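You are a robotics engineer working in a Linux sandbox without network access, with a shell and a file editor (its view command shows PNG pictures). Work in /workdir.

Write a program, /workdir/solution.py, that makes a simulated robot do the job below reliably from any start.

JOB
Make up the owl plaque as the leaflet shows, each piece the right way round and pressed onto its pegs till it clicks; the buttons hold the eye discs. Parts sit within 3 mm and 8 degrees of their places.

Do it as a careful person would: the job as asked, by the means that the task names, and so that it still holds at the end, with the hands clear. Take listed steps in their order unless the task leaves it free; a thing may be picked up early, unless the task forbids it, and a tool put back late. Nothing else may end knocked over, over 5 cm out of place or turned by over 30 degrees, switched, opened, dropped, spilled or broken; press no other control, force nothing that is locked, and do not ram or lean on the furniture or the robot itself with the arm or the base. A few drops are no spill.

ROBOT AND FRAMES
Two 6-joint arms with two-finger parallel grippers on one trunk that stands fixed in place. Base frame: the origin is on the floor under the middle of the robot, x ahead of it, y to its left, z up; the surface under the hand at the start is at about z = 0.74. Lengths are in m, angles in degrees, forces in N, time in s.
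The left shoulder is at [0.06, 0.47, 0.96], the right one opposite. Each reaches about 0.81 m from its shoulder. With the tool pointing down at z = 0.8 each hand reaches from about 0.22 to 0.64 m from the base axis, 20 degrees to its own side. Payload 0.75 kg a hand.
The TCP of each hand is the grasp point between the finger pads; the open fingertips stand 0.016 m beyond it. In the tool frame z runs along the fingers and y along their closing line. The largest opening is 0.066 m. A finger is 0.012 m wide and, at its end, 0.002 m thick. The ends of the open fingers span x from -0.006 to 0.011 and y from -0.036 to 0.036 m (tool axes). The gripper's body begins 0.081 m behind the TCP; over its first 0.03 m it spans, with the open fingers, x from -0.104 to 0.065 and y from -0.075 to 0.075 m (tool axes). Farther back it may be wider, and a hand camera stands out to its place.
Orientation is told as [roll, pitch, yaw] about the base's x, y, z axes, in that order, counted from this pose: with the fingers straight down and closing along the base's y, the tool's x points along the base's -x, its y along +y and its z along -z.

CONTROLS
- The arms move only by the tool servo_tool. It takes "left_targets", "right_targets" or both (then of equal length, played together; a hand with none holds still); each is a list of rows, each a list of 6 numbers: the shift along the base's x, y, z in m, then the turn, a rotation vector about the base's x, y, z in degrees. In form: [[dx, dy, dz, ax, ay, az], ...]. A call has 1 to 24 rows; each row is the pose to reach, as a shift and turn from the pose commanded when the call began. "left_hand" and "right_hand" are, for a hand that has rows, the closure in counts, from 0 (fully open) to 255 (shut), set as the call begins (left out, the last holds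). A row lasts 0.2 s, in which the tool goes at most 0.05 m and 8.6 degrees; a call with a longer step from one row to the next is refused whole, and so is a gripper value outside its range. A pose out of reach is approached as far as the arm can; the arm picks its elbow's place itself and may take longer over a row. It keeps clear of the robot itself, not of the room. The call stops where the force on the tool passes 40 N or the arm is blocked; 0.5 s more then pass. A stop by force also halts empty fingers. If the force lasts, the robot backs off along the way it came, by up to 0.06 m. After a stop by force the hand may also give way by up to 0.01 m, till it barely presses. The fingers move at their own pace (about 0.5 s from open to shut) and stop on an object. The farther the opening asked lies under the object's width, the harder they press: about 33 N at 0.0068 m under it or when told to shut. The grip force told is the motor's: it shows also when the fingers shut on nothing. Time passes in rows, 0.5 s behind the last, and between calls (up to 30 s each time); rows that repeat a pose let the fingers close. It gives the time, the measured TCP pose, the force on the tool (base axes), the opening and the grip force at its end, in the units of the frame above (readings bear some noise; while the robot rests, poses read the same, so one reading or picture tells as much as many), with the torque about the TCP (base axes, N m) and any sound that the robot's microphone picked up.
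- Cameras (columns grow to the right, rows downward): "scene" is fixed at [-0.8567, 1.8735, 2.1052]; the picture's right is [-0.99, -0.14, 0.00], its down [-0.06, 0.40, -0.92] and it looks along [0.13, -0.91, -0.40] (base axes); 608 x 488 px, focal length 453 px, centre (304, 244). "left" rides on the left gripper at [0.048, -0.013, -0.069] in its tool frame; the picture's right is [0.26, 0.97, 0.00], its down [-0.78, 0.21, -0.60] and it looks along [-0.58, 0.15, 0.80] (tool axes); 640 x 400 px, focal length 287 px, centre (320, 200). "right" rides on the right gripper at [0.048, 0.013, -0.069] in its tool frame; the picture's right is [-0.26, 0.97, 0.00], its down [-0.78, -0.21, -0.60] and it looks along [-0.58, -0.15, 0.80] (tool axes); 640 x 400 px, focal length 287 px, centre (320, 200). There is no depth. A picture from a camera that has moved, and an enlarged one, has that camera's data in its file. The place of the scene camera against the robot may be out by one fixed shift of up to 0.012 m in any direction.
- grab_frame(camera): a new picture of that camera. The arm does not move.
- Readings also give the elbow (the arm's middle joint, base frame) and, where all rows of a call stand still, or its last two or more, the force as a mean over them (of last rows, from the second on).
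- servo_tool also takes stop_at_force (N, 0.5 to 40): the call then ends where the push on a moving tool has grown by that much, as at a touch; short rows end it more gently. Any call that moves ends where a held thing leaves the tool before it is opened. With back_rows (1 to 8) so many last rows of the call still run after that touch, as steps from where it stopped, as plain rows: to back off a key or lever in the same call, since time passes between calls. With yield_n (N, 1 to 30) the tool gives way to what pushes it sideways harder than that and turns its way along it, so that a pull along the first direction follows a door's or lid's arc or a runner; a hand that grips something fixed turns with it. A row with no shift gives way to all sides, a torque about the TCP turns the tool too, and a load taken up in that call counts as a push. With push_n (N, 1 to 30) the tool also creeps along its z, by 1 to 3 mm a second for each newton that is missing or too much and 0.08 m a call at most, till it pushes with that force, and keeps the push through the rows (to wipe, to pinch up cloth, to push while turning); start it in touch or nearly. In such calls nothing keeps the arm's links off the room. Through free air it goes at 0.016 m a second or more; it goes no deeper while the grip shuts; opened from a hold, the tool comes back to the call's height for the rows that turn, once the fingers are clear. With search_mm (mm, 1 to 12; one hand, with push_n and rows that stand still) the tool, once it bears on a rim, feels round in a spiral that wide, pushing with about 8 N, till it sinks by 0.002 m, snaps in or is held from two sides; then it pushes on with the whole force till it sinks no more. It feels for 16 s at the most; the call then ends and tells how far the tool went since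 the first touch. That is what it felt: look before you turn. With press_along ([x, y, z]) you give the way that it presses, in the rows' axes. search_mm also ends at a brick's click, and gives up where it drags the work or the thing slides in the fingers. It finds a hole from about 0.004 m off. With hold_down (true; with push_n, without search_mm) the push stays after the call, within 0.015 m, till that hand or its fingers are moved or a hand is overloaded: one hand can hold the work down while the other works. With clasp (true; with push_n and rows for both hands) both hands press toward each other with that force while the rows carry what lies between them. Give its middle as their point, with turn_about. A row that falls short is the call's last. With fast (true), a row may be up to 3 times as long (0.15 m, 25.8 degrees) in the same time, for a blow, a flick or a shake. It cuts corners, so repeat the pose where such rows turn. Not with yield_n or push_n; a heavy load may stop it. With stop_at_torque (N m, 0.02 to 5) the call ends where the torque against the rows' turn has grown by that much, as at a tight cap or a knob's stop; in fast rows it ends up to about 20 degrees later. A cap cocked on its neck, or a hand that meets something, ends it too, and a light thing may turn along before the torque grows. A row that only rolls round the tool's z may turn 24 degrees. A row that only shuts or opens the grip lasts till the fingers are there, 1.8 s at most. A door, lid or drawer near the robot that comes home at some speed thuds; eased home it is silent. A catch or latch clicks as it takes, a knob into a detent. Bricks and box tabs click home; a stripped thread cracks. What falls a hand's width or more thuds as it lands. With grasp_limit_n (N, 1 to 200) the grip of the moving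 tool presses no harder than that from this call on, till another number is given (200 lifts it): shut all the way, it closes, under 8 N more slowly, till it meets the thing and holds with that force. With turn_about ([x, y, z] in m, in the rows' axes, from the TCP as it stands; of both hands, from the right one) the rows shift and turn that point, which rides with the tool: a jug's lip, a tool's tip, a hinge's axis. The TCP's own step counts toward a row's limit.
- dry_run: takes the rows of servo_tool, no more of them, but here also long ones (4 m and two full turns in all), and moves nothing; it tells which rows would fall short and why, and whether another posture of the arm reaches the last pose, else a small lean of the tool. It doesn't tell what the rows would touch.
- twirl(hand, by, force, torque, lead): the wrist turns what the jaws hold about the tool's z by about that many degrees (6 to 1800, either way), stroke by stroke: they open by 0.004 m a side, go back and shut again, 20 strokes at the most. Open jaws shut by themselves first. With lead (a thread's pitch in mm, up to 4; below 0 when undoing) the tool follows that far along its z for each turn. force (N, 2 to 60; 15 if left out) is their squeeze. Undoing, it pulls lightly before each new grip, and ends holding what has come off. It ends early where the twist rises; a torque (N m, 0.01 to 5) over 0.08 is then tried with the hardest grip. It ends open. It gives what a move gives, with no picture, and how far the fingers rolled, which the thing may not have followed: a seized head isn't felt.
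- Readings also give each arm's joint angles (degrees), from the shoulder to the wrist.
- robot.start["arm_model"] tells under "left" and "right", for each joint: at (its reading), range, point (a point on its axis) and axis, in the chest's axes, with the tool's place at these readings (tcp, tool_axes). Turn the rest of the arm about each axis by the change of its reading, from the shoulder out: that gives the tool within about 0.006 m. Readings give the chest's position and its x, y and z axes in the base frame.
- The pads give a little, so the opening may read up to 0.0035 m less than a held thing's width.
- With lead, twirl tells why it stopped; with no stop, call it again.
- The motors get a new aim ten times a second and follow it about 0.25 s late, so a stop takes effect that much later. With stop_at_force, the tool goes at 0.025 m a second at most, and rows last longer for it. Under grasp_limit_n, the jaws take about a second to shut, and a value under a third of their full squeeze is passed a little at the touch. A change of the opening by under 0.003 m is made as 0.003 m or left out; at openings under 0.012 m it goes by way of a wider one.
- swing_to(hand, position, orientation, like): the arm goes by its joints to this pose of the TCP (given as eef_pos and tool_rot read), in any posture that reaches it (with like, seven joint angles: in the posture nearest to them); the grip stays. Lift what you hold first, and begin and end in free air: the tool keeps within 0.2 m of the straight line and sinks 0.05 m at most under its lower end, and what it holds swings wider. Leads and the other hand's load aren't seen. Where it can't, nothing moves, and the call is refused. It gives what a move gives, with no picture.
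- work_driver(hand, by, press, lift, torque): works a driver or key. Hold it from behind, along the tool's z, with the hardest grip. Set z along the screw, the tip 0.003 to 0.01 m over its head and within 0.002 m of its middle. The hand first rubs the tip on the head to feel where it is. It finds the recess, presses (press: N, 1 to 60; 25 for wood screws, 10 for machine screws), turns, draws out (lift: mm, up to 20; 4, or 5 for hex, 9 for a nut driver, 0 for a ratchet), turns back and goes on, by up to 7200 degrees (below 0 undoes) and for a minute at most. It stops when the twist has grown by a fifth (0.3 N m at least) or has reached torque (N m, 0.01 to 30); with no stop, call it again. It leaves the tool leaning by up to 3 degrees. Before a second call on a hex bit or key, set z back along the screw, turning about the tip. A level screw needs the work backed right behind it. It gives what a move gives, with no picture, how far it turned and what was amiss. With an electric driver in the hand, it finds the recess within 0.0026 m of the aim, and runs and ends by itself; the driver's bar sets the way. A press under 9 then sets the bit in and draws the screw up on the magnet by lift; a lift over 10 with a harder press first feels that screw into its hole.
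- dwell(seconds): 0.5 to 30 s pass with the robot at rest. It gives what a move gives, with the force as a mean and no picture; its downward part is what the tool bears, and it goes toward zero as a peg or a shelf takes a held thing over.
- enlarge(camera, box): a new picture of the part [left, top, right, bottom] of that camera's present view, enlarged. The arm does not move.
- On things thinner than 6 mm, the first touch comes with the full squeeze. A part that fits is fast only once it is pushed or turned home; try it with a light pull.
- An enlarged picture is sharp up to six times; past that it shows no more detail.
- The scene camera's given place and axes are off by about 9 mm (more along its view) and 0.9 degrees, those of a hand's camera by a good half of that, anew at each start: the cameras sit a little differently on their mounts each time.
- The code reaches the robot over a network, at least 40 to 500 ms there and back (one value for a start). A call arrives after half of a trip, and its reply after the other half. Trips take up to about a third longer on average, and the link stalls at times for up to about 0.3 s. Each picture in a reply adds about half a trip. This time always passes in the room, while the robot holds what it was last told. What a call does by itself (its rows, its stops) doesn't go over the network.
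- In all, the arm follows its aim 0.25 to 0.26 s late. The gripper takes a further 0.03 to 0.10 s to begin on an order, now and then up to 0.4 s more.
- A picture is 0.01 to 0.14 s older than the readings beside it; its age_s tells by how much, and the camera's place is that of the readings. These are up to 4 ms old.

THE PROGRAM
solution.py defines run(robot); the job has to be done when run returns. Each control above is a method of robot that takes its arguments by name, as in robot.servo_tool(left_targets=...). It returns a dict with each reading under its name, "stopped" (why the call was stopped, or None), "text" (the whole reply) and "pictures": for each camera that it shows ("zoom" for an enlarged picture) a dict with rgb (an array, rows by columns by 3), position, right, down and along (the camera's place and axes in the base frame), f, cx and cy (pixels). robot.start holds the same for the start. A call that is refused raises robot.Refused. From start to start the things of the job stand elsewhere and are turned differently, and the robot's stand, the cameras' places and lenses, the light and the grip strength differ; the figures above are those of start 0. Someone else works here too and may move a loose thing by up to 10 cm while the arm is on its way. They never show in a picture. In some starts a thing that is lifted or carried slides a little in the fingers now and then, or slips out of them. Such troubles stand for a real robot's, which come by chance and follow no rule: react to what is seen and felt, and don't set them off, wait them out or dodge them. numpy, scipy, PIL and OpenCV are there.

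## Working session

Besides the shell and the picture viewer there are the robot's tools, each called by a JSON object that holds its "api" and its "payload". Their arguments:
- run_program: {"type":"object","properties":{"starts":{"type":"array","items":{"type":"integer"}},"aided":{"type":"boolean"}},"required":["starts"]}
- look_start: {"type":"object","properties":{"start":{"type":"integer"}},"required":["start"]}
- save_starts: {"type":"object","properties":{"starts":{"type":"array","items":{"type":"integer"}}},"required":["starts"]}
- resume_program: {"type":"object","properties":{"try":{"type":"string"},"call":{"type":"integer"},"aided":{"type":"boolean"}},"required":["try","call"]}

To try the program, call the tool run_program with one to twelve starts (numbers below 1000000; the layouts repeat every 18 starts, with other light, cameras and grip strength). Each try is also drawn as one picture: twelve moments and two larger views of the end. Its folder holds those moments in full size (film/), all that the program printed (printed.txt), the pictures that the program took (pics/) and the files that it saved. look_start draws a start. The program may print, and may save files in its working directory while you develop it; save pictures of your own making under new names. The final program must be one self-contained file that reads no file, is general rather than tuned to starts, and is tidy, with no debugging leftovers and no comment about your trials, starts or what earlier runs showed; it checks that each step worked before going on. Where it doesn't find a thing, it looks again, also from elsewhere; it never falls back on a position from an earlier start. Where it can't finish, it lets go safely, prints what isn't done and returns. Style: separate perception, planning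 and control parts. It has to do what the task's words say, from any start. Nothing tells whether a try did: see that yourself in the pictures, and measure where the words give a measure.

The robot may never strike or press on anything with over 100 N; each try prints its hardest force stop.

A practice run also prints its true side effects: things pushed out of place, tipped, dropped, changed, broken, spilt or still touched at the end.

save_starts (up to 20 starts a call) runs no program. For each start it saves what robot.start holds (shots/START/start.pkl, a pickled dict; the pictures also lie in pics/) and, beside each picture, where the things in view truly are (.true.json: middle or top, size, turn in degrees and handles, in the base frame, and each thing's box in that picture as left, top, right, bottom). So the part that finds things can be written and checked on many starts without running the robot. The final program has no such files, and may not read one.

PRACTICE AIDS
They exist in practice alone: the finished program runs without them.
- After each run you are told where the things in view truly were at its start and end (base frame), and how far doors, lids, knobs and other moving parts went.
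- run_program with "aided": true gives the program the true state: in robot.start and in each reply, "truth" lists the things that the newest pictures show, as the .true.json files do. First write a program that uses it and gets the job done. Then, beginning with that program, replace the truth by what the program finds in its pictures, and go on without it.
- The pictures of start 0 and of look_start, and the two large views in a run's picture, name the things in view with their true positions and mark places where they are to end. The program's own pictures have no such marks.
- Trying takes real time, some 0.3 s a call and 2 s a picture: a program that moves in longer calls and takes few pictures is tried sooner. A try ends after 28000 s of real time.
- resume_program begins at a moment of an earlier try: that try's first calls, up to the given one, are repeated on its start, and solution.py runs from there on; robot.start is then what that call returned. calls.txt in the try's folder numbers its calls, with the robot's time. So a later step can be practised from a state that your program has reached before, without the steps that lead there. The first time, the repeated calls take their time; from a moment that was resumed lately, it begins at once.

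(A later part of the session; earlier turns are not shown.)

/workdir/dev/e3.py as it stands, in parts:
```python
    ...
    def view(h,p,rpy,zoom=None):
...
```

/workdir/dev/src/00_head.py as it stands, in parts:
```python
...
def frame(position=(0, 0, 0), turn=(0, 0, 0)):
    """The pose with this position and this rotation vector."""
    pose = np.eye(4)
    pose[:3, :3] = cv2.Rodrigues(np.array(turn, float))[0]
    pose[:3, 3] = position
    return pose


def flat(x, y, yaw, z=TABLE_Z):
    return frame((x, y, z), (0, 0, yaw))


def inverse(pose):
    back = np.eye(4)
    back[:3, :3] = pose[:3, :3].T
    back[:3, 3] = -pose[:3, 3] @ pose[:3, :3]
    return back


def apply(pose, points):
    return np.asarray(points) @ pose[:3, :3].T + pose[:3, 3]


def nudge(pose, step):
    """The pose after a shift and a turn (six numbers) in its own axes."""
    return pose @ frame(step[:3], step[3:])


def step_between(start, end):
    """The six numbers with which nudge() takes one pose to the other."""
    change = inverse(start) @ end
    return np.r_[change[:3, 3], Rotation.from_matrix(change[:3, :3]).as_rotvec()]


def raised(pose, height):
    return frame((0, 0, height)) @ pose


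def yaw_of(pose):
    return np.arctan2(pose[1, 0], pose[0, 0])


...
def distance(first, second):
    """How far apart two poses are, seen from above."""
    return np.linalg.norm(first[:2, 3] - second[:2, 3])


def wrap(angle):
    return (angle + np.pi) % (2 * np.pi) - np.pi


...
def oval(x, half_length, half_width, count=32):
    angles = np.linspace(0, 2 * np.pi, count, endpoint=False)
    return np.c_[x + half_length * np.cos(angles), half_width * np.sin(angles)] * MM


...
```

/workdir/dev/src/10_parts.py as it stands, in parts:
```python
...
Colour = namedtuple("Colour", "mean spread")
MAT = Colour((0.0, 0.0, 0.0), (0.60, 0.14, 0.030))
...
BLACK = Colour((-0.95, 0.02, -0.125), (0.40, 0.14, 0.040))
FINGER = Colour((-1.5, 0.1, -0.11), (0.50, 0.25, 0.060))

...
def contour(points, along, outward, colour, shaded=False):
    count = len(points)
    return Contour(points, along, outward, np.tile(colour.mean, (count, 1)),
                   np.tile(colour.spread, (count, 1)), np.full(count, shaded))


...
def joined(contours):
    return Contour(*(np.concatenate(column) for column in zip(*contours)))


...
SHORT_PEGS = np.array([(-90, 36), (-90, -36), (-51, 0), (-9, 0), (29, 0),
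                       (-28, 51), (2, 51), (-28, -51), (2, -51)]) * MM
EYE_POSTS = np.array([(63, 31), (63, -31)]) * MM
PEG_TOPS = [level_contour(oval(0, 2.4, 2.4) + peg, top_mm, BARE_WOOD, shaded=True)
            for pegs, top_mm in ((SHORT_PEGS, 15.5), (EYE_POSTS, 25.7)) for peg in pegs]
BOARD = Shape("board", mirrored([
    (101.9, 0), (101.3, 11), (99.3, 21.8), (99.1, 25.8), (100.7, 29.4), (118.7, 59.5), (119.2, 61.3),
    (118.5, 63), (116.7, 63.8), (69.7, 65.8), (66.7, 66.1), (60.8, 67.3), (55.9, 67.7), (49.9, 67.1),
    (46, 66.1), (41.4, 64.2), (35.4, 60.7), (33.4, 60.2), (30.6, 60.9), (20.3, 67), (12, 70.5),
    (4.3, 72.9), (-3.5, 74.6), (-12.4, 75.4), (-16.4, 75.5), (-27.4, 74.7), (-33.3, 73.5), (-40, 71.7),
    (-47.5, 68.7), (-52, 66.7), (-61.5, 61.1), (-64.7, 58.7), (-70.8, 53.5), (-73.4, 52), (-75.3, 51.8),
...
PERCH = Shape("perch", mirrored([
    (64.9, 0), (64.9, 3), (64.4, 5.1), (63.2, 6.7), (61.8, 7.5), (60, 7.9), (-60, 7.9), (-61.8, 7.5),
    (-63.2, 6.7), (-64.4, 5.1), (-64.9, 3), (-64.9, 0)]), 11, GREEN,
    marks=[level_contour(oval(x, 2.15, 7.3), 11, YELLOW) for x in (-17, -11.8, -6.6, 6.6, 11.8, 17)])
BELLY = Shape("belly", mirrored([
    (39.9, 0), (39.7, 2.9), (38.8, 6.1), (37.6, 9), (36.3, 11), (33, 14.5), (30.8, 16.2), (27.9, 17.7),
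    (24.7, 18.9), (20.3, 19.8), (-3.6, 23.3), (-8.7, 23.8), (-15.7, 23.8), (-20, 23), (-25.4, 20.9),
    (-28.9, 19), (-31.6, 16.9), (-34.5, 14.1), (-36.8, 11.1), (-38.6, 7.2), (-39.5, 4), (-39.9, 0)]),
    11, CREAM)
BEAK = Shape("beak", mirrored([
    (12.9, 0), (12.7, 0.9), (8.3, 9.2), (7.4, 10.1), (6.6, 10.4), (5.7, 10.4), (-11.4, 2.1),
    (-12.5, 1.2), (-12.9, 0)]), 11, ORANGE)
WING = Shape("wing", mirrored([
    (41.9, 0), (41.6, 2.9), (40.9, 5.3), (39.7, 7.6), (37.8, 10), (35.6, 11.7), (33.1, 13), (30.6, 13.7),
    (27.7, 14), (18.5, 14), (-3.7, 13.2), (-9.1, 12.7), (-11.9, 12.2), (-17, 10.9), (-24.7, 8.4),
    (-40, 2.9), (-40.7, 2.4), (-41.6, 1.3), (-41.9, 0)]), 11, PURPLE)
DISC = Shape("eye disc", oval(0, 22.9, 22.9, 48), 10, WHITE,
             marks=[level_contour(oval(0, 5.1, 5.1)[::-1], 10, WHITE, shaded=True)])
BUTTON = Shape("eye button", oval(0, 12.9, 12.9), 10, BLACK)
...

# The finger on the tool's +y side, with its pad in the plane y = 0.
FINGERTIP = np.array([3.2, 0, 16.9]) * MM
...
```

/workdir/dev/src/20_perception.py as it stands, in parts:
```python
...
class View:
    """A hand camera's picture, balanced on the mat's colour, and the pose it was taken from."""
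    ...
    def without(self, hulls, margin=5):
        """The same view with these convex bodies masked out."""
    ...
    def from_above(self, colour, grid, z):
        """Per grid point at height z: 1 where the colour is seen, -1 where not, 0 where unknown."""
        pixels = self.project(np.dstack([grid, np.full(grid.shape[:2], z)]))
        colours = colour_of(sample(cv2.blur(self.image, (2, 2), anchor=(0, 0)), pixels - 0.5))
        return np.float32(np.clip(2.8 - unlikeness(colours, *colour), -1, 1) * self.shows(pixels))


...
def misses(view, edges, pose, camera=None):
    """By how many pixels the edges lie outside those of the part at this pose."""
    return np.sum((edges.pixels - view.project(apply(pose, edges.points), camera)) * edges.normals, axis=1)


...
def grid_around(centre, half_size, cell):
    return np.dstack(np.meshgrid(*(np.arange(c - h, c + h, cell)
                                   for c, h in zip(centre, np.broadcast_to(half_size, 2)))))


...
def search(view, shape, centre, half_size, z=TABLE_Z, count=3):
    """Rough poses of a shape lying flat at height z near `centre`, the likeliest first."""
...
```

```bash
cd /workdir/dev/src; python3 - <<'E'
p='10_parts.py'; s=open(p).read()
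a=s.index("# The finger on the tool's")
s=s[:a]+'''# Where a piece belongs on the board, and how far up the peg under it stands.
Place = namedtuple("Place", "shape pose peg_height")


def places(shape, spots, z_mm=8, peg_mm=7, yaw=0):
    return [Place(shape, flat(x * MM, y * MM, yaw, z_mm * MM), peg_mm * MM) for x, y in spots]


STEPS = [places(PERCH, [(-90, 0)], yaw=90 * DEG),
         places(BELLY, [(-30, 0)]),
         places(BEAK, [(26, 0)]),
         places(WING, [(-22, 51), (-22, -51)]),
         places(DISC, [(63, 31), (63, -31)], peg_mm=18),
         places(BUTTON, [(63, 31), (63, -31)], z_mm=18, peg_mm=8)]

# Ways to pinch a piece: the middle between the pads, the turn of the tool against the piece, the width.
Pinch = namedtuple("Pinch", "x y yaw width")


def pinches(x_mm, y_mm, yaw_deg, width_mm):
    return [Pinch(x_mm * MM, y_mm * MM, (yaw_deg + half) * DEG, width_mm * MM) for half in (0, 180)]


PINCHES = {PERCH: pinches(0, 0, 0, 16), BELLY: pinches(-8, 0, 0, 47.6), WING: pinches(9, 0, 0, 27.2),
           BEAK: pinches(2.3, -1.9, 25.5, 18.6) + pinches(2.3, 1.9, -25.5, 18.6),
           DISC: pinches(0, 0, 0, 45.6)[:1], BUTTON: pinches(0, 0, 0, 26)[:1]}

LEAFLET_SIZE = np.array([0.193, 0.42, 0.265])

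FULL_OPENING = 66 * MM
TOOL_DOWN = np.diag([-1.0, 1, -1, 1])
FINGERTIP = np.array([3.3, 0, 16.6]) * MM
FINGERTIP_WIDTH = 10 * MM

# The finger on the tool's +y side, with its pad at y = 0: its blade and knuckle, and three of its edges.
FINGER_HULLS = [np.array(hull) * MM for hull in (
    [(8.3, 0, 16.6), (8.3, 1.6, 16.6), (-1.7, 0, 16.6), (-1.7, 1.6, 16.6), (19, 25, -35), (22, 5, -42),
     (-23, 5, -45), (-23, 26, -45)],
    [(19, 5, -37), (19, 27, -37), (29, 5, -46), (29, 27, -46), (30, 5, -58), (30, 27, -58),
     (-23, 5, -45), (-23, 27, -45)])]
FINGER_EDGES = [((7, 0, 16.6), (-0.3, 0, 16.6), (0, 0, 1), 8),
                ((8.71, 2.49, 14.6), (13.94, 13.93, -11.4), (1, 1, 0), 16),
                ((-2.34, 0.18, 14.6), (-13.69, 3.22, -18.4), (-1, -1, 0), 16)]
GRIPPER_BODY = np.array([point for point in itertools.product(
    np.linspace(-0.104, 0.065, 7), np.linspace(-0.075, 0.075, 7), (-0.081, -0.13, -0.2))])


def finger_hulls(opening):
    return [(hull + [0, opening / 2, 0]) * [1, side, 1] for hull in FINGER_HULLS for side in (1, -1)]


def finger_contour(opening):
    parts = []
    for (first, last, outward, count), side in itertools.product(FINGER_EDGES, (1, -1)):
        mirror = np.array([1, side, 1])
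        points = (np.linspace(first, last, count) * MM + [0, opening / 2, 0]) * mirror
        along = (points[-1] - points[0]) / np.linalg.norm(points[-1] - points[0])
        parts.append(contour(points, np.tile(along, (count, 1)), np.tile(outward * mirror, (count, 1)), FINGER))
    return joined(parts)


'''
s=s.replace("oval(0, 2.4, 2.4)","oval(0, 2.2, 2.2)").replace("(SHORT_PEGS, 15.5), (EYE_POSTS, 25.7)","(SHORT_PEGS, 15), (EYE_POSTS, 25.5)")
s=s.replace("FINGER = Colour","PAPER = Colour((0.4, 0.03, -0.125), (0.35, 0.14, 0.035))\nFINGER = Colour")
open(p,'w').write(s)
E
cat > 25_finding.py <<'E'
def convincing(found, seen=0.3):
    return found is not None and found.seen >= seen and found.agreement >= 0.6


def merit(found):
    return found.agreement * min(found.seen + 0.3, 1)


def lying_spread(shape, lean):
    """How freely a lying part is fitted; `lean` holds the doubts about its height and two tilts."""
    return np.r_[0.02, 0.02, lean, 1e-4 if shape.round else 0.3]


def find_all(view, shape, centre, half_size, lean, z=TABLE_Z, count=3):
    """The well-fitting poses of a shape that lies at height z near `centre`, the best first."""
    reach = 12 * MM if shape is BOARD else 5 * MM
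    fits = [fit(view, shape.seen_from, pose, lying_spread(shape, lean), reach)
            for pose in search(view, shape, centre, half_size, z, count)]
    return sorted(filter(convincing, fits), key=merit, reverse=True)


def track(view, shape, pose, lean, half_size):
    """The shape where it is expected or, if it has been moved, within `half_size` of there."""
    found = fit(view, shape.seen_from, pose, lying_spread(shape, lean))
    if convincing(found, seen=0.1) and found.agreement > 0.8:
        return found
    fits = find_all(view, shape, pose[:2, 3], half_size, lean, pose[2, 3])
    return max(fits + [found] * convincing(found, seen=0.1), key=lambda f: f.agreement, default=None)


def find_fingers(view, tool, opening):
    outline = finger_contour(opening)
    starts = [(0, 0, 0), (6, 0, 0), (-6, 0, 0), (0, 6, 0), (0, -6, 0)]
    return max((fit(view, lambda eye: outline, tool @ frame(np.array(start) * MM),
                    [6 * MM] * 3 + [0.5 * DEG] * 3, 8 * MM, tool) for start in starts), key=merit)


def find_leaflet(views):
    """The pose of the middle of the leaflet's foot, with x pointing away from the robot, or None."""
    cell, band = 4 * MM, 0.02
    grid = grid_around((0.6, 0), (0.3, 0.7), cell)
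    paper, mat = (np.clip(sum(np.maximum(view.from_above(colour, grid, TABLE_Z), 0) for view in views), 0, 1)
                  for colour in (PAPER, MAT))
    window = grid_around((0, 0), (20.5 * cell, 64.5 * cell), cell) + cell / 2
    best = 0.25, None
    for yaw in np.arange(-20, 20.1, 1.5) * DEG:
        ahead, aside = np.moveaxis(window @ flat(0, 0, yaw)[:2, :2], -1, 0)
        within = np.abs(aside) < LEAFLET_SIZE[1] / 2
        sheet = within & (ahead > 0) & (ahead < band)
        around = (np.abs(aside) < LEAFLET_SIZE[1] / 2 + band) & (np.abs(ahead) < band) & ~sheet
        weights = np.float32(sheet / sheet.sum() - around / around.sum()) / 4
        score = cv2.filter2D(paper - mat, -1, weights, borderType=cv2.BORDER_CONSTANT)
        if score.max() > best[0]:
            best = score.max(), flat(*grid[np.unravel_index(score.argmax(), score.shape)], yaw)
    return best[1]


E
cat > 30_model.py <<'E'
# ======================================================================================
# Kinematics and calibration
# ======================================================================================

def camera_pose(picture):
    axes = np.array([picture["right"], picture["down"], picture["along"]]).T
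    return frame(picture["position"], Rotation.from_matrix(axes).as_rotvec())


def tool_pose(reply, side):
    turn = Rotation.from_euler("xyz", reply[side + "_tool_rot"], degrees=True).as_rotvec()
    return frame(reply[side + "_eef_pos"], turn) @ TOOL_DOWN


def gap_to(pose, goal):
    """Shift and rotation vector from a pose to a goal, in the base's axes."""
    return np.r_[goal[:3, 3] - pose[:3, 3], Rotation.from_matrix(goal[:3, :3] @ pose[:3, :3].T).as_rotvec()]


class Kinematics:
    """An arm's six turning joints as the robot's own model gives them."""
    JOINTS = [0, 1, 3, 4, 5, 6]
    ELBOW, PITCH, ROLL = 2, 4, 5

    def __init__(self, start, side):
        model = start["arm_model"][side]
        chest = frame(start["chest position"], Rotation.from_matrix(np.array(start["chest axes"]).T).as_rotvec())
        self.home, self.limits = (np.array(model[key])[self.JOINTS] * DEG for key in ("at", "range"))
        self.points = apply(chest, np.array(model["point"])[self.JOINTS])
        axes = np.array(model["axis"])[self.JOINTS] @ chest[:3, :3].T
        self.axes = axes / np.linalg.norm(axes, axis=1, keepdims=True)
        self.tool = chest @ frame(model["tcp"], Rotation.from_matrix(np.array(model["tool_axes"]).T).as_rotvec())
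        self.mount = inverse(self.tool) @ camera_pose(start["pictures"][side])

    def _chain(self, joints):
        pose, links = np.eye(4), []
        for axis, point, angle in zip(self.axes, self.points, joints - self.home):
            turn = frame(turn=axis * angle)
            turn[:3, 3] = point - turn[:3, :3] @ point
            pose = pose @ turn
            links.append(pose)
        return pose @ self.tool, np.array(links)

    def pose(self, joints):
        return self._chain(joints)[0]

    def jacobian(self, joints):
        pose, links = self._chain(joints)
        axes, points = (np.einsum("nij,nj->ni", links[:, :3, :3], v) for v in (self.axes, self.points))
        return np.vstack([np.cross(axes, pose[:3, 3] - points - links[:, :3, 3]).T, axes.T])

    def guess(self, goal):
        """Rough joint angles, elbow up, for a pose with the fingers pointing down."""
        reach = goal[:3, 3] - 0.2 * goal[:3, 2] - self.points[1]
        bearing, sense = np.arctan2(reach[1], reach[0]), np.sign(self.axes[0, 2])
        elbow = 2 * np.arccos(min(np.linalg.norm(reach) / 0.606, 0.98))
        return np.array([sense * bearing, 1.5 - elbow / 2 - 0.2, elbow, 0, 1.8 - elbow / 2,
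                         wrap(sense * (bearing - yaw_of(goal @ TOOL_DOWN)))])

    def solve(self, goal, joints):
        """Joint angles near the given ones that reach the pose, or None."""
        scale = np.array([1, 1, 1, 0.2, 0.2, 0.2])
        for _ in range(15):
            error = gap_to(self.pose(joints), goal) * scale
            if np.linalg.norm(error) < 1e-5:
                return joints
            slopes = self.jacobian(joints) * scale[:, None]
            step = np.linalg.solve(slopes.T @ slopes + 1e-6 * np.eye(6), slopes.T @ error)
            joints = joints + step * min(1, 0.4 / np.abs(step).max())
        return None

    def read(self, reply, side):
        """The joint angles of a reply, sharpened by its more finely given tool position."""
        joints = np.array(reply[side + "_joint angles"])[self.JOINTS] * DEG
        weights = np.array([14, 14, 14, 1, 1, 1])
        slopes = np.vstack([self.jacobian(joints) * weights[:, None], np.eye(6)])
        error = np.r_[gap_to(self.pose(joints), tool_pose(reply, side)) * weights, np.zeros(6)]
        return joints + np.linalg.lstsq(slopes, error, rcond=None)[0]


class Calibration:
    """A Kalman filter over both arms' errors and the poses of the board and of the piece to be picked.

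    An arm has an offset at each joint, a small further error that holds only near the posture of its
    last picture, and a shift and turn of its camera on the mount.
    """
    SLOTS = {"left": np.arange(18), "right": np.arange(18, 36),
             "board": np.arange(36, 39), "piece": np.arange(39, 42)}
    OFFSETS, LOCAL, MOUNT = slice(0, 6), slice(6, 12), slice(12, 18)
    ARM_DOUBT = np.r_[np.array([1.5, 2, 2, 3, 3, 3]) * DEG, np.full(6, 0.08 * DEG),
                      np.array([3.5, 3.5, 7]) * MM, np.full(3, 0.5 * DEG)]
    THING_DOUBT = np.array([0.05, 0.05, 0.3])

    def __init__(self, arms):
        self.arms = arms
        self.state = np.zeros(42)
        self.covariance = np.diag(np.r_[np.tile(self.ARM_DOUBT, 2), np.tile(self.THING_DOUBT, 2)] ** 2)
        self.last_posture = {side: arm.home for side, arm in arms.items()}

    def _nearness(self, side, joints):
        return np.exp(-np.linalg.norm(joints - self.last_posture[side]) / (25 * DEG))

    def joint_errors(self, side, joints, state=None):
        errors = (self.state if state is None else state)[self.SLOTS[side]]
        return errors[self.OFFSETS] + self._nearness(side, joints) * errors[self.LOCAL]

    def tool(self, side, joints, state=None):
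        return self.arms[side].pose(joints + self.joint_errors(side, joints, state))

    def mount(self, side, state=None):
        return nudge(self.arms[side].mount, (self.state if state is None else state)[self.SLOTS[side]][self.MOUNT])

    def camera(self, side, joints, state=None):
        return self.tool(side, joints, state) @ self.mount(side, state)

    def thing(self, name, state=None):
        return flat(*(self.state if state is None else state)[self.SLOTS[name]])

    def arrive(self, side, joints):
        """Note the posture of a new picture: the local errors fade with the way gone since the last."""
        local, nearness = self.SLOTS[side][self.LOCAL], self._nearness(side, joints)
        self.state[local] *= nearness
        self.covariance[local] *= nearness
        self.covariance[:, local] *= nearness
        self.covariance[local, local] += (1 - nearness ** 2) * self.ARM_DOUBT[self.LOCAL] ** 2
        self.last_posture[side] = joints

    def restart(self, name, pose):
        slot = self.SLOTS[name]
        self.state[slot] = *pose[:2, 3], yaw_of(pose)
        self.covariance[slot] = self.covariance[:, slot] = 0
        self.covariance[slot, slot] = self.THING_DOUBT ** 2

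    def doubt(self, side, joints, pose):
        """By how much a thing at this pose may seem displaced in a picture, in its own axes."""
        camera, slot = self.camera(side, joints), self.SLOTS[side]
        slopes = self._slopes(lambda state: step_between(
            pose, camera @ inverse(self.camera(side, joints, state)) @ pose), self.state, slot)[1]
        return np.sqrt(np.diag(slopes @ self.covariance @ slopes.T))

    def see_thing(self, side, joints, view, name, found):
        """Take in the edges of the board or the piece; one that has been moved is started afresh."""
        jump = step_between(self.thing(name), found.pose)[[0, 1, 5]]
        doubt = np.hypot(self.doubt(side, joints, found.pose)[[0, 1, 5]],
                         np.sqrt(np.diag(self.covariance)[self.SLOTS[name]]))
        if np.any(np.abs(jump) > 3 * doubt + [MM, MM, DEG]):
            self.restart(name, found.pose)
        self._update(lambda state: misses(view, found.edges, self.thing(name, state), self.camera(side, joints, state)),
                     found.edges.weights, np.r_[self.SLOTS[side], self.SLOTS[name]])

    def see_fingers(self, side, view, found):
        self._update(lambda state: misses(view, found.edges, np.eye(4), self.mount(side, state)),
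                     found.edges.weights, self.SLOTS[side][self.MOUNT])

    @staticmethod
    def _slopes(function, state, indices):
        value = function(state)
        slopes = np.zeros((len(value), len(state)))
        for index in indices:
            slopes[:, index] = (function(state + 1e-6 * np.eye(len(state))[index]) - value) / 1e-6
        return value, slopes

    def _update(self, errors, weights, indices):
        known, state = np.linalg.inv(self.covariance), self.state
        for _ in range(3):
            value, slopes = self._slopes(errors, state, indices)
            total = known + slopes.T @ (weights[:, None] * slopes)
            state = state - np.linalg.solve(total, slopes.T @ (weights * value) + known @ (state - self.state))
        covariance = np.linalg.inv(total)
        # A large correction rests on a rough linearisation, so a little of it stays in doubt.
        self.covariance = (covariance + covariance.T) / 2 + np.diag((0.03 * (state - self.state)) ** 2)
        self.state = state


E
cd /workdir; cat > /tmp/t.py <<'E'
exec(open('dev/dv.py').read())
st=pickle.load(open('shots/3/start.pkl','rb')); L=pickle.load(open('runs/005_start3/log.pkl','rb'))
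arms={h:Kinematics(st,h) for h in('left','right')}; C=Calibration(arms)
for h in arms:
    q=arms[h].home; V=View(st['pictures'][h],C.camera(h,q)); f=find_fingers(V,C.tool(h,q),.066); C.see_fingers(h,V,f); print(h,f.agreement,C.state[C.SLOTS[h]][12:]/([MM]*3+[DEG]*3))
have=False; n=0; seen=[]
for name,tag,k,o,c in L:
    if name=='servo_tool': last=o; continue
    if not o['pictures'] or name!='grab_frame': continue
    h=k['camera']; pic=o['pictures'][h]; K=arms[h]; q=K.solve(camera_pose(pic)@inverse(K.mount),K.read(last,h))
    n+=1
    if tag!='view' and n%8: continue
    t=time.time(); C.arrive(h,q); V=View(pic,C.camera(h,q)).without([apply(C.tool(h,q),x) for x in finger_hulls(.066)])
    b=C.thing('board') if have else flat(.4,0,0); d=C.doubt(h,q,b); lean=2*d[2:5]+[.5*MM,.1*DEG,.1*DEG]
    f=track(V,BOARD,b,lean,.1) if have else (find_all(V,BOARD,(.4,0),.25,lean)+[None])[0]
    if f is None: print('none'); continue
    e=step_between(b,f.pose); C.see_thing(h,q,V,'board',f) if have else (C.restart('board',f.pose),C.see_thing(h,q,V,'board',f)); have=True
    seen.append((h,q,V))
    print(h[0],'%.2f %.2f'%(f.seen,f.agreement),'innov',e/([MM]*3+[DEG]*3),'doubt',d/([MM]*3+[DEG]*3),C.state[36:39]/[MM,MM,DEG],'%.2f'%(time.time()-t))
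for h in arms: print(C.state[C.SLOTS[h]]/([DEG]*12+[MM]*3+[DEG]*3))
for h,q,V in seen: V.camera=C.camera(h,q)
t=time.time(); T=find_leaflet([V for h,q,V in seen[::5]]); print(T[:3,3],yaw_of(T)/DEG,time.time()-t)
print([t for t in json.load(open('shots/3/pics/000_right.true.json'))['things'] if 'leaf' in t['name'] or 'board' in t['name']])
E
python3 /tmp/t.py
```

```text
left 0.9959280743047494 [-0.33 -3.44 -2.09 -0.18 -0.09 -0.04]
right 0.9954323766536701 [ 3.29 -0.69 -2.26 -0.2   0.02  0.68]
r 0.83 0.98 innov [-18.31  30.77   6.03   2.47  -3.16  -2.1 ] doubt [25.9  28.02 24.41  3.91  3.29  3.38] [359.42  12.54  -2.3 ] 0.65
r 0.81 0.98 innov [-0.77  0.47 -0.6  -0.02 -0.04  0.04] doubt [12.7   8.79  0.96  0.25  0.16  3.29] [357.39  12.03  -2.11] 0.07
r 0.76 0.98 innov [ 3.36 -0.84 -0.74 -0.33 -0.3   0.03] doubt [13.6   8.38  1.46  0.3   0.28  3.  ] [355.86  13.04  -0.41] 0.08
r 0.73 0.97 innov [-0.15  1.18 -0.18 -0.07  0.21 -0.01] doubt [12.23  7.88  1.16  0.26  0.24  1.54] [356.63  16.59   0.32] 0.06
r 0.71 0.97 innov [ 0.18 -0.18 -0.93  0.01 -0.04  0.  ] doubt [12.08  7.9   1.11  0.16  0.16  1.44] [355.92  15.78   0.27] 0.07
r 0.71 0.97 innov [-0.04  0.17 -0.12 -0.   -0.03 -0.03] doubt [11.96  7.65  0.97  0.13  0.12  1.43] [355.78  16.17   0.32] 0.07
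r 0.57 0.99 innov [-0.39  0.1  -0.13 -0.2  -0.01 -0.06] doubt [11.96  7.53  1.04  0.18  0.14  1.42] [356.29  16.25   0.31] 0.06
r 0.56 0.98 innov [-0.34  0.7  -0.05 -0.21 -0.14 -0.02] doubt [11.93  7.44  0.98  0.18  0.16  1.42] [357.67  16.31   0.17] 0.06
r 0.55 0.98 innov [-0.17  0.32 -0.26 -0.34 -0.02 -0.12] doubt [11.93  7.42  0.98  0.17  0.17  1.42] [361.84  14.89  -0.33] 0.07
r 0.65 0.98 innov [-0.28  0.44  0.06 -0.09 -0.1  -0.05] doubt [11.74  7.28  0.87  0.15  0.12  1.39] [363.94  13.76  -0.65] 0.07
r 0.36 0.97 innov [-1.16  0.08 -0.24 -0.2   0.08 -0.  ] doubt [11.23  6.96  0.98  0.15  0.13  1.33] [364.64  13.23  -0.79] 0.06
r 0.84 0.97 innov [-0.67 -0.06  0.27  0.1   0.02  0.08] doubt [10.91  6.87  0.96  0.15  0.1   1.3 ] [361.38  15.48  -0.26] 0.06Traceback (most recent call last):
  File "/tmp/t.py", line 15, in <module>
    f=track(V,BOARD,b,lean,.1) if have else (find_all(V,BOARD,(.4,0),.25,lean)+[None])[0]
      ~~~~~^^^^^^^^^^^^^^^^^^^
  File "/workdir/dev/src/25_finding.py", line 28, in track
    return max(fits + [found] * convincing(found, seen=0.1), key=lambda f: f.agreement, default=None)
                      ~~~~~~~~^~~~~~~~~~~~~~~~~~~~~~~~~~~~~
TypeError: can't multiply sequence by non-int of type 'numpy.bool'
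```

```bash
cd /workdir/dev/src; python3 - <<'E'
p='25_finding.py'; s=open(p).read()
s=s.replace("return found is not None and found.seen >= seen and found.agreement >= 0.6","return bool(found is not None and found.seen >= seen and found.agreement >= 0.6)")
open(p,'w').write(s)
p='30_model.py'; s=open(p).read()
a=s.index("    def doubt("); b=s.index("        self._update(lambda state: misses(view, found.edges, self.thing")
s=s[:a]+'''    def _doubt(self, side, joints, pose_from, indices):
        """By how much a thing may seem displaced in a picture, in its own axes."""
        camera, pose = self.camera(side, joints), pose_from(self.state)
        slopes = self._slopes(lambda state: step_between(
            pose, camera @ inverse(self.camera(side, joints, state)) @ pose_from(state)), self.state, indices)[1]
        return np.sqrt(np.diag(slopes @ self.covariance @ slopes.T))

    def lean(self, side, joints, pose):
        """How far the height and the two tilts of a thing lying at this pose may seem to be out."""
        doubt = self._doubt(side, joints, lambda state: pose, self.SLOTS[side])
        return 1.5 * doubt[2:5] + [0.3 * MM, 0.05 * DEG, 0.05 * DEG]

    def see_thing(self, side, joints, view, name, found):
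        """Take in the edges of the board or the piece; one that has been moved is started afresh."""
        indices = np.r_[self.SLOTS[side], self.SLOTS[name]]
        doubt = self._doubt(side, joints, lambda state: self.thing(name, state), indices)
        jump = step_between(self.thing(name), found.pose)
        if np.any(np.abs(jump[[0, 1, 5]]) > np.minimum(3 * doubt[[0, 1, 5]] + [MM, MM, DEG], [0.05, 0.05, 0.2])):
            self.restart(name, found.pose)
'''+s[b:]
s=s.replace("found.edges.weights, np.r_[self.SLOTS[side], self.SLOTS[name]])","found.edges.weights, indices)")
s=s.replace('''    def _doubt(''','''    def loosen(self, name):
        """The thing has been touched and may have shifted a little."""
        slot = self.SLOTS[name]
        self.covariance[slot, slot] += np.array([2 * MM, 2 * MM, 1.5 * DEG]) ** 2

    def _doubt(''')
open(p,'w').write(s)
E
cd /workdir; sed -i "s/d=C.doubt(h,q,b); lean=.*/d=C._doubt(h,q,lambda s:C.thing('board',s),np.arange(39)); lean=C.lean(h,q,b)/" /tmp/t.py; python3 /tmp/t.py | tail -32
```

```text
right 0.9954323766536701 [ 3.29 -0.69 -2.26 -0.2   0.02  0.68]
r 0.83 0.98 innov [-18.31  30.77   6.03   2.47  -3.16  -2.09] doubt [56.31 58.97 21.65  3.91  3.29 17.52] [359.42  12.53  -2.3 ] 0.66
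r 0.81 0.98 innov [-0.77  0.47 -0.6  -0.02 -0.04  0.04] doubt [1.16 1.24 0.96 0.25 0.16 0.14] [357.39  12.03  -2.11] 0.08
r 0.76 0.99 innov [ 3.36 -0.85 -0.72 -0.33 -0.28  0.04] doubt [4.09 1.56 1.46 0.3  0.28 0.16] [355.86  13.04  -0.4 ] 0.08
r 0.73 0.97 innov [-0.15  1.19 -0.19 -0.07  0.2  -0.02] doubt [1.22 1.61 1.16 0.26 0.24 0.16] [356.63  16.58   0.32] 0.08
r 0.71 0.97 innov [ 0.18 -0.18 -0.93  0.01 -0.04  0.  ] doubt [1.04 0.96 1.11 0.16 0.16 0.16] [355.92  15.77   0.27] 0.08
r 0.71 0.97 innov [-0.04  0.17 -0.12 -0.   -0.03 -0.03] doubt [0.88 0.82 0.97 0.13 0.12 0.13] [355.79  16.16   0.32] 0.08
r 0.57 0.99 innov [-0.39  0.1  -0.13 -0.19 -0.01 -0.06] doubt [0.99 0.9  1.04 0.18 0.14 0.13] [356.29  16.24   0.31] 0.08
r 0.56 0.98 innov [-0.35  0.7  -0.04 -0.18 -0.13 -0.02] doubt [1.01 0.93 0.98 0.18 0.16 0.13] [357.66  16.3    0.17] 0.08
r 0.55 0.98 innov [-0.16  0.31 -0.26 -0.31 -0.02 -0.12] doubt [0.98 0.86 0.98 0.17 0.17 0.13] [361.78  14.89  -0.32] 0.08
r 0.65 0.98 innov [-0.27  0.44  0.06 -0.08 -0.09 -0.05] doubt [0.84 0.77 0.87 0.15 0.12 0.11] [363.9   13.76  -0.64] 0.08
r 0.36 0.97 innov [-1.17  0.08 -0.24 -0.16  0.06  0.01] doubt [1.   0.95 0.98 0.15 0.13 0.12] [364.59  13.24  -0.78] 0.07
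r 0.84 0.97 innov [-0.67 -0.05  0.28  0.09  0.02  0.08] doubt [0.88 0.91 0.96 0.15 0.1  0.13] [361.38  15.45  -0.26] 0.08
l 1.00 0.99 innov [8.93 9.03 1.59 0.7  1.08 5.56] doubt [27.78 28.22 22.51  3.91  3.29  3.6 ] [369.53  10.3   -1.2 ] 0.50
l 0.95 0.98 innov [-0.83  0.11 -0.2   0.01 -0.06 -0.06] doubt [0.91 1.05 0.94 0.21 0.14 0.21] [370.24   9.8   -1.29] 0.08
l 0.85 0.99 innov [-0.96  0.94 -0.42  0.11  0.01 -0.14] doubt [1.31 1.4  1.33 0.29 0.28 0.15] [368.71  10.61  -1.09] 0.08
l 0.79 0.97 innov [-0.31  0.06 -0.84  0.02  0.04 -0.03] doubt [1.17 1.5  1.1  0.26 0.24 0.14] [369.08  10.41  -1.14] 0.08
l 0.69 0.96 innov [-0.45 -0.05 -0.55  0.02 -0.06 -0.04] doubt [0.98 0.91 1.04 0.15 0.14 0.15] [368.66  10.64  -1.08] 0.08
l 0.69 0.97 innov [ 0.16 -0.45 -0.19 -0.08 -0.   -0.04] doubt [0.82 0.8  0.91 0.13 0.11 0.12] [368.89  10.47  -1.11] 0.08
l 0.68 0.98 innov [ 0.28 -0.47  0.26  0.03 -0.05  0.11] doubt [0.91 0.89 0.98 0.17 0.13 0.13] [369.28  10.12  -1.14] 0.09
l 0.75 0.97 innov [ 0.68 -0.4   0.23  0.04 -0.14  0.14] doubt [0.92 0.93 0.94 0.17 0.14 0.12] [369.71   9.65  -1.15] 0.09
l 0.72 0.97 innov [-0.29  0.23 -0.34  0.17 -0.11  0.15] doubt [0.92 0.86 0.94 0.16 0.15 0.12] [369.76   9.38  -1.13] 0.09
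l 0.65 0.98 innov [-0.56  0.11 -0.08  0.27 -0.05  0.03] doubt [0.79 0.77 0.84 0.14 0.12 0.11] [369.61   9.31  -1.08] 0.08
l 0.66 0.98 innov [ 0.35 -0.47  0.22  0.04  0.09  0.1 ] doubt [0.94 0.93 0.94 0.14 0.12 0.12] [369.77   9.06  -1.08] 0.08
l 0.76 0.98 innov [-0.39 -0.53  0.33  0.04  0.03 -0.04] doubt [0.83 0.91 0.92 0.14 0.1  0.13] [369.57   9.07  -1.04] 0.08
r 0.69 0.98 innov [ 0.26 -0.07 -0.39 -0.    0.08  0.01] doubt [0.71 0.65 0.67 0.11 0.08 0.1 ] [369.83   9.25  -1.02] 0.08
r 0.67 0.99 innov [ 0.1  -0.4   0.05 -0.    0.02  0.02] doubt [0.31 0.29 0.34 0.07 0.05 0.05] [369.72   9.18  -1.03] 0.08
r 0.75 0.97 innov [ 0.01  0.23  0.03  0.02 -0.02  0.  ] doubt [0.41 0.39 0.45 0.08 0.06 0.06] [369.63   9.13  -1.05] 0.09
[ 0.73 -0.14  0.63 -0.39 -1.48 -5.5  -0.03  0.02  0.03 -0.03 -0.01  0.02 -0.2  -3.59 -1.97 -0.28 -0.16 -0.05]
[-1.66 -0.08 -0.03  1.85  3.8  -2.92  0.01 -0.01 -0.   -0.04 -0.01  0.06  3.42 -0.87 -2.03 -0.31 -0.02  0.7 ]
[0.59 0.   0.74] -0.5 0.26502418518066406
[{'name': 'owl back board', 'centre': [0.38, 0.012, 0.753], 'size': [0.152, 0.223, 0.026], 'yaw': -90.0, 'tilt': 0, 'foot_top_z': [0.74, 0.766], 'box': [371, 13, 492, 192]}]
```

```bash
cd /workdir/dev/src; sed -i 's/BEAK: pinches(2.3, -1.9, 25.5, 18.6) + pinches(2.3, 1.9, -25.5, 18.6)/BEAK: pinches(2.8, -1.6, 25.9, 19.2) + pinches(2.8, 1.6, -25.9, 19.2)/; s/BELLY: pinches(-8, 0, 0, 47.6)/BELLY: pinches(0, 0, 0, 47)/' 10_parts.py
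cat > 40_planning.py <<'E'
# ======================================================================================
# Planning
# ======================================================================================

SIDES = ("left", "right")
TIP_CLEARANCE = 2 * MM
CARRY_HEIGHT = 45 * MM
OPENING_MARGIN = 14 * MM
TILTS = np.array([0, 8, -8, 16, -16, 24, -24, 32]) * DEG

# A piece, or any other flat thing, where it lies.
Thing = namedtuple("Thing", "shape pose")
# One hand takes a piece from `source` to `goal`; `turn` tells which of its equal poses the goal is.
Transfer = namedtuple("Transfer", "cost side pinch tilt source goal turn")


def grip_pose(pinch, tilt):
    """The tool's pose in the axes of the piece that it pinches, leaning about its closing line."""
    pad = 3 * MM
    height = TIP_CLEARANCE + FINGERTIP_WIDTH / 2 * abs(np.sin(tilt)) + pad * np.cos(tilt)
    return (flat(pinch.x, pinch.y, pinch.yaw, height) @ frame(turn=(0, tilt, 0)) @ TOOL_DOWN
            @ frame([0, 0, pad] - FINGERTIP))


def equal_turns(shape):
    """The turns about its middle that leave a piece as it was."""
    return np.arange(0, 360, 20 if shape.round else 180 if shape is PERCH else 360) * DEG


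def turned(pose, turn):
    return pose @ frame(turn=(0, 0, turn))


def room_between(points, things):
    """The least distance, seen from above, from the points to any of the things."""
    room = 0.05
    for shape, pose in things:
        local = apply(inverse(pose), points)[:, :2]
        if np.linalg.norm(local, axis=1).min() < shape.radius + room:
            outline = np.float32(shape.outline / MM)
            room = min(room, *(-cv2.pointPolygonTest(outline, tuple(point / MM), True) * MM for point in local))
    return room


def penalty(value, good, bad):
    """0 on the good side of `good`, rising to 1 at `bad`, and endless beyond."""
    share = (value - good) / (bad - good)
    return np.inf if share > 1 else max(share, 0) ** 2


class Planner:
    """Chooses hands, grips and paths that the arms reach and that keep clear of the leaflet."""

    def __init__(self, calibration):
        self.calibration = calibration
        self.leaflet = None
        self.leaflet_margin = 30 * MM

    def joints_for(self, side, tool, near=None):
        """The joint readings at which the tool truly stands at this pose, or None."""
        arm = self.calibration.arms[side]
        joints = arm.solve(tool, arm.guess(tool) if near is None else near)
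        if joints is None:
            return None
        joints = joints - self.calibration.joint_errors(side, joints - self.calibration.joint_errors(side, joints))
        if near is None:
            joints[arm.ROLL] = wrap(joints[arm.ROLL])
        return joints

    def leaflet_room(self, tool):
        if self.leaflet is None:
            return np.inf
        fingers = np.vstack(finger_hulls(FULL_OPENING))
        x, y, z = apply(inverse(self.leaflet) @ tool, np.vstack([GRIPPER_BODY, fingers])).T
        depth, width, height = LEAFLET_SIZE
        off_face = (z * depth - x * height) / np.hypot(depth, height)
        return np.max([off_face, np.abs(y) - width / 2, z - height], axis=0).min() - self.leaflet_margin

    def strain(self, side, tool):
        """How awkward a pose is for an arm: 0 if easy, endless if out of reach or too near the leaflet."""
        arm = self.calibration.arms[side]
        cost = 2 * penalty(self.leaflet_room(tool), 25 * MM, 0)
        joints = self.joints_for(side, tool) if cost < np.inf else None
        if joints is None:
            return np.inf
        spare = np.minimum(joints - arm.limits[:, 0], arm.limits[:, 1] - joints)
        return (cost + 3 * penalty(joints[arm.ELBOW], 60 * DEG, 20 * DEG) + penalty(spare.min(), 20 * DEG, 8 * DEG)
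                + penalty(joints[arm.PITCH], 100 * DEG, 114 * DEG) + 0.05 * abs(joints[arm.ROLL]))

    def _best_turn(self, side, thing, pinch, tilt, neighbours, margin):
        """The cost of standing at a piece with a given grip, and the best of its equal turns."""
        half = pinch.width / 2
        across = [half, half + margin / 2, half + margin / 2 + 6 * MM]
        fingers = apply(flat(pinch.x, pinch.y, pinch.yaw, 0), [
            (x, sign * y, 0) for x in (-8 * MM, 0, 8 * MM) for y in across for sign in (1, -1)])
        best = np.inf, 0
        for turn in equal_turns(thing.shape):
            pose = turned(thing.pose, turn)
            tool = pose @ grip_pose(pinch, tilt)
            cost = self.strain(side, tool)
            if cost < best[0]:
                cost += 0.2 * self.strain(side, raised(tool, CARRY_HEIGHT))
                cost += 3 * penalty(room_between(apply(pose, fingers), neighbours), 5 * MM, -4 * MM)
                best = min(best, (cost, turn))
        return best

    def transfer(self, piece, goal, around_piece, around_goal, sides=SIDES, tilts=TILTS):
        """The easiest way to take a piece to a goal pose in one go, or None."""
        best = Transfer(np.inf, *[None] * 6)
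        for tilt, side, pinch in itertools.product(tilts, sides, PINCHES[piece.shape]):
            cost = (tilt / ((20 if tilt > 0 else 16) * DEG)) ** 2
            if cost < best.cost:
                placing, turn = self._best_turn(side, Thing(piece.shape, goal), pinch, tilt, around_goal, 5 * MM)
                if cost + placing < best.cost:
                    picking, source = self._best_turn(side, piece, pinch, tilt, around_piece, OPENING_MARGIN)
                    if cost + placing + picking < best.cost:
                        best = Transfer(cost + placing + picking, side, pinch, tilt, turned(piece.pose, source),
                                        goal, turn)
        return best if best.cost < np.inf else None

    def path(self, side, start, goal):
        """Joint rows from one posture to another, drawn back towards the robot if the leaflet asks for it."""
        best = -np.inf, None
        for back in np.arange(0, 0.2, 0.04):
            stops = [start, goal] if back == 0 else [
                start, self._drawn_back(side, start, back), self._drawn_back(side, goal, back), goal]
            rows = [row for first, last in zip(stops, stops[1:]) for row in self._leg(side, first, last)]
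            room = [self.leaflet_room(self.calibration.tool(side, row)) for row in [start] + rows]
            if min(room) >= min(room[0], room[-1], 15 * MM) - 2 * MM:
                return rows
            if min(room) > best[0]:
                best = min(room), rows
        return best[1]

    def _drawn_back(self, side, joints, way):
        arm = self.calibration.arms[side]
        pose = arm.pose(joints)
        moved = arm.solve(frame((-min(way, max(pose[0, 3] - 0.27, 0)), 0, way / 3)) @ pose, joints)
        return joints if moved is None else moved

    def _leg(self, side, start, goal):
        """Rows that turn the joints evenly while the fingertips' true height changes evenly too."""
        arm = self.calibration.arms[side]
        shares = np.linspace(0, 1, 9)[:, None]
        steps = np.array([gap_to(*pair) for pair in itertools.pairwise(map(arm.pose, start + shares * (goal - start)))])
        count = int(8 * max(np.linalg.norm(steps[:, :3], axis=1).max() / 0.033,
                            np.linalg.norm(steps[:, 3:], axis=1).max() / (7.5 * DEG))) + 1
        low, high = (apply(self.calibration.tool(side, end), FINGERTIP)[2] for end in (start, goal))
        rows = []
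        for share in np.arange(1, count) / count:
            joints = start + share * (goal - start)
            sag = low + share * (high - low) - apply(self.calibration.tool(side, joints), FINGERTIP)[2]
            level = arm.solve(raised(arm.pose(joints), sag), joints)
            rows.append(joints if level is None else level)
        return rows + [goal]


E
cd /workdir; python3 --version; cat > dev/layouts.py <<'E'
NAMES={'owl back board':BOARD,'owl perch':PERCH,'owl belly':BELLY,'owl beak':BEAK,'owl wing':WING,'eye disc':DISC,'eye button':BUTTON}
def truth_thing(t):
    sh=NAMES[t['name']]; T=flat(*t['centre'][:2],(t['yaw']+(0 if sh is PERCH else 90))*DEG,t['foot_top_z'][0])
    return Thing(sh,T@frame((-.0084,0,0)) if sh is BOARD else T)
def layout(n):
    out=[]; leaf=None
    for s in range(n,54,18):
        for f in glob.glob(f'/workdir/shots/{s}/pics/*.true.json'):
            for t in json.load(open(f))['things']:
                if t['name']=='owl leaflet': leaf=flat(*t['centre'][:2],(t['yaw']+90)*DEG)@frame((-.0965,0,0)); leafyaw=t['yaw']
                if t['name'] in NAMES:
                    th=truth_thing(t)
                    if not any(o.shape is th.shape and distance(o.pose,th.pose)<.01 for o in out): out.append(th)
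    return out,leaf
E
cat > /tmp/t.py <<'E'
exec(open('dev/dv.py').read()); exec(open('dev/layouts.py').read())
st=pickle.load(open('shots/3/start.pkl','rb'))
arms={h:Kinematics(st,h) for h in('left','right')}; C=Calibration(arms); P=Planner(C); P.leaflet_margin=.008
for n in range(18):
    things,P.leaflet=layout(n); B=[t for t in things if t.shape is BOARD][0].pose; t0=time.time(); line=''
    placed=[]
    for step in STEPS:
        ps=[t for t in things if t.shape is step[0].shape]
        for p in ps:
            line+=' | '+p.shape.name[-4:]
            for pl in step:
                tr=P.transfer(p,B@pl.pose,[t for t in things if t is not p],[t for t in placed if t.shape is not DISC])
                line+=' --' if tr is None else ' %s%d:%.1f'%(tr.side[0],round(tr.tilt/DEG),tr.cost)
        placed+=[Thing(pl.shape,B@pl.pose) for pl in step]
    print(n,len(things),B[:2,3],round(yaw_of(B)/DEG),P.leaflet[:2,3],round(yaw_of(P.leaflet)/DEG),line,'%.0fs'%(time.time()-t0))
E
python3 /tmp/t.py
```

```text
Python 3.13.15
0 9 [0.29 0.02] -9 [0.53 0.05] 1  | erch r0:0.1 | elly l0:0.1 | wing l-8:0.3 l-8:0.3 | wing r16:2.3 r0:0.2 | disc l0:0.1 l-8:0.3 | disc r8:0.8 r0:0.0 | tton r8:0.7 r0:0.0 | tton r8:0.7 r0:0.0 6s
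1 10 [0.33 0.16] 161 [0.54 0.05] 0  | erch -- | elly l8:0.7 | beak l0:1.2 | wing l0:0.1 l0:0.1 | wing -- -- | disc l0:0.0 l0:0.0 | disc l8:0.7 l8:0.7 | tton r24:2.4 -- | tton l-8:0.3 l-8:0.3 11s
2 10 [ 0.35 -0.01] 170 [ 0.59 -0.03] 0  | erch r8:0.4 | elly l8:0.7 | beak l0:0.2 | wing -- l0:1.4 | wing r0:0.1 r16:1.6 | disc l0:0.1 l0:0.0 | disc r0:0.3 r-8:0.3 | tton r24:2.3 r24:2.4 | tton r24:2.5 r24:2.5 9s
3 10 [0.37 0.01] 0 [0.59 0.02] 0  | erch r0:0.0 | elly l0:0.1 | beak l-8:0.6 | wing l0:0.2 l16:1.2 | wing r24:2.8 r0:0.2 | disc l-8:0.3 l16:1.2 | disc r24:1.8 r8:0.6 | tton r24:1.9 r8:0.9 | tton r24:2.4 r24:2.2 14s
4 10 [0.39 0.05] -11 [0.62 0.07] -4  | erch r-24:2.6 | elly l0:0.2 | beak l-8:0.4 | wing l0:0.2 l8:0.4 | wing -- r0:0.5 | disc r32:3.6 r24:2.2 | disc r32:3.3 r16:1.1 | tton r32:3.1 r16:0.9 | tton r32:3.2 r16:1.0 19s
5 10 [0.31 0.04] 11 [0.52 0.09] -2  | erch r0:0.1 | elly l0:0.2 | beak l0:0.7 | wing l0:0.1 l0:0.2 | wing r16:1.6 r0:0.3 | disc l0:0.0 l0:0.2 | disc r24:1.9 r8:0.5 | tton r24:1.8 r-8:0.4 | tton r24:2.0 r16:1.1 10s
6 10 [ 0.49 -0.12] 8 [ 0.64 -0.13] 0  | erch r0:0.1 | elly -- | beak r-24:2.6 | wing -- -- | wing r-8:0.4 r0:0.1 | disc -- -- | disc r16:1.5 r8:0.7 | tton r-16:1.5 r8:0.8 | tton r16:1.5 r-8:0.7 16s
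7 10 [ 0.37 -0.07] 4 [ 0.56 -0.09] -3  | erch r0:0.1 | elly r-24:2.7 | beak -- | wing l8:0.5 -- | wing r0:0.1 r0:0.1 | disc l16:1.6 l32:4.1 | disc r-8:0.3 r0:0.0 | tton r-8:0.3 r0:0.0 | tton r-8:0.3 r0:0.1 10s
8 10 [ 0.44 -0.03] 0 [ 0.61 -0.07] -7  | erch r0:0.1 | elly l16:2.1 | beak l24:2.2 | wing l8:0.6 -- | wing r16:2.2 r0:0.1 | disc r24:2.1 r16:0.9 | disc r24:2.1 r16:0.9 | tton r24:2.0 r16:0.8 | tton r24:2.0 r16:0.8 13s
9 10 [ 0.33 -0.  ] -10 [0.53 0.12] 0  | erch r0:0.0 | elly l0:0.2 | beak l8:0.4 | wing l0:0.2 l-8:0.8 | wing r8:1.6 r0:0.1 | disc l-8:0.3 l16:1.0 | disc r8:0.8 r0:0.0 | tton l24:2.7 l24:2.7 | tton r8:0.9 r8:0.4 10s
10 9 [ 0.39 -0.13] 0 [ 0.59 -0.13] 0  | erch r0:0.0 | elly r8:0.5 | wing -- -- | wing r0:0.2 r0:0.2 | disc r32:3.6 r32:3.6 | disc r0:0.0 r0:0.0 | tton r0:0.0 r0:0.0 | tton r0:0.0 r0:0.0 8s
11 10 [ 0.42 -0.02] -165 [ 0.64 -0.08] 0  | erch -- | elly -- | beak l16:1.3 | wing -- l16:1.2 | wing r0:0.3 r16:1.5 | disc r8:0.4 r8:0.5 | disc r0:0.0 r0:0.1 | tton r24:2.3 r24:2.4 | tton r0:0.0 r0:0.0 9s
12 10 [ 0.35 -0.1 ] 9 [ 0.57 -0.08] -1  | erch r0:0.1 | elly r32:3.5 | beak -- | wing l8:1.6 -- | wing r0:0.1 r0:0.1 | disc l24:1.9 r24:2.9 | disc r0:0.0 r0:0.0 | tton r0:0.0 r0:0.0 | tton r16:1.3 r16:1.3 9s
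13 9 [ 0.39 -0.11] -159 [ 0.54 -0.13] 0  | erch r-8:0.9 | elly r8:0.7 | beak -- | wing -- -- | wing r0:0.2 r0:0.2 | disc r24:2.0 l16:1.8 | disc r0:0.0 r0:0.0 | tton r0:0.0 r0:0.0 7s
14 10 [0.41 0.05] 4 [0.59 0.07] 0  | erch r8:0.5 | elly l0:1.4 | beak l8:0.4 | wing l0:0.2 l8:0.6 | wing -- -- | disc l-8:0.3 l16:0.9 | disc -- r24:2.1 | tton -- r24:2.1 | tton -- r24:2.1 18s
15 10 [ 0.29 -0.16] 8 [ 0.51 -0.2 ] 4  | erch r0:0.1 | elly r16:1.3 | beak -- | wing r8:0.5 r-8:0.5 | wing r0:0.1 r0:0.1 | disc r24:2.5 r24:2.5 | disc r0:0.0 r0:0.0 | tton r0:0.0 r0:0.0 | tton r0:0.0 r0:0.0 6s
16 10 [ 0.39 -0.07] -177 [ 0.53 -0.1 ] 0  | erch r8:1.2 | elly r24:1.9 | beak l16:1.7 | wing -- l8:2.8 | wing r0:0.1 r-8:0.5 | disc l16:1.8 l-8:0.3 | disc r0:0.0 r0:0.0 | tton r0:0.3 r0:0.3 | tton r0:0.1 r0:0.1 7s
17 9 [0.35 0.05] -15 [ 0.52 -0.03] -1  | erch r-8:0.4 | elly l0:0.1 | beak l0:0.1 | wing l0:0.2 l0:0.2 | wing -- r0:0.1 | disc r24:2.1 r8:0.6 | disc l0:0.1 l-8:0.4 | tton r24:2.0 r-8:0.4 8s
```

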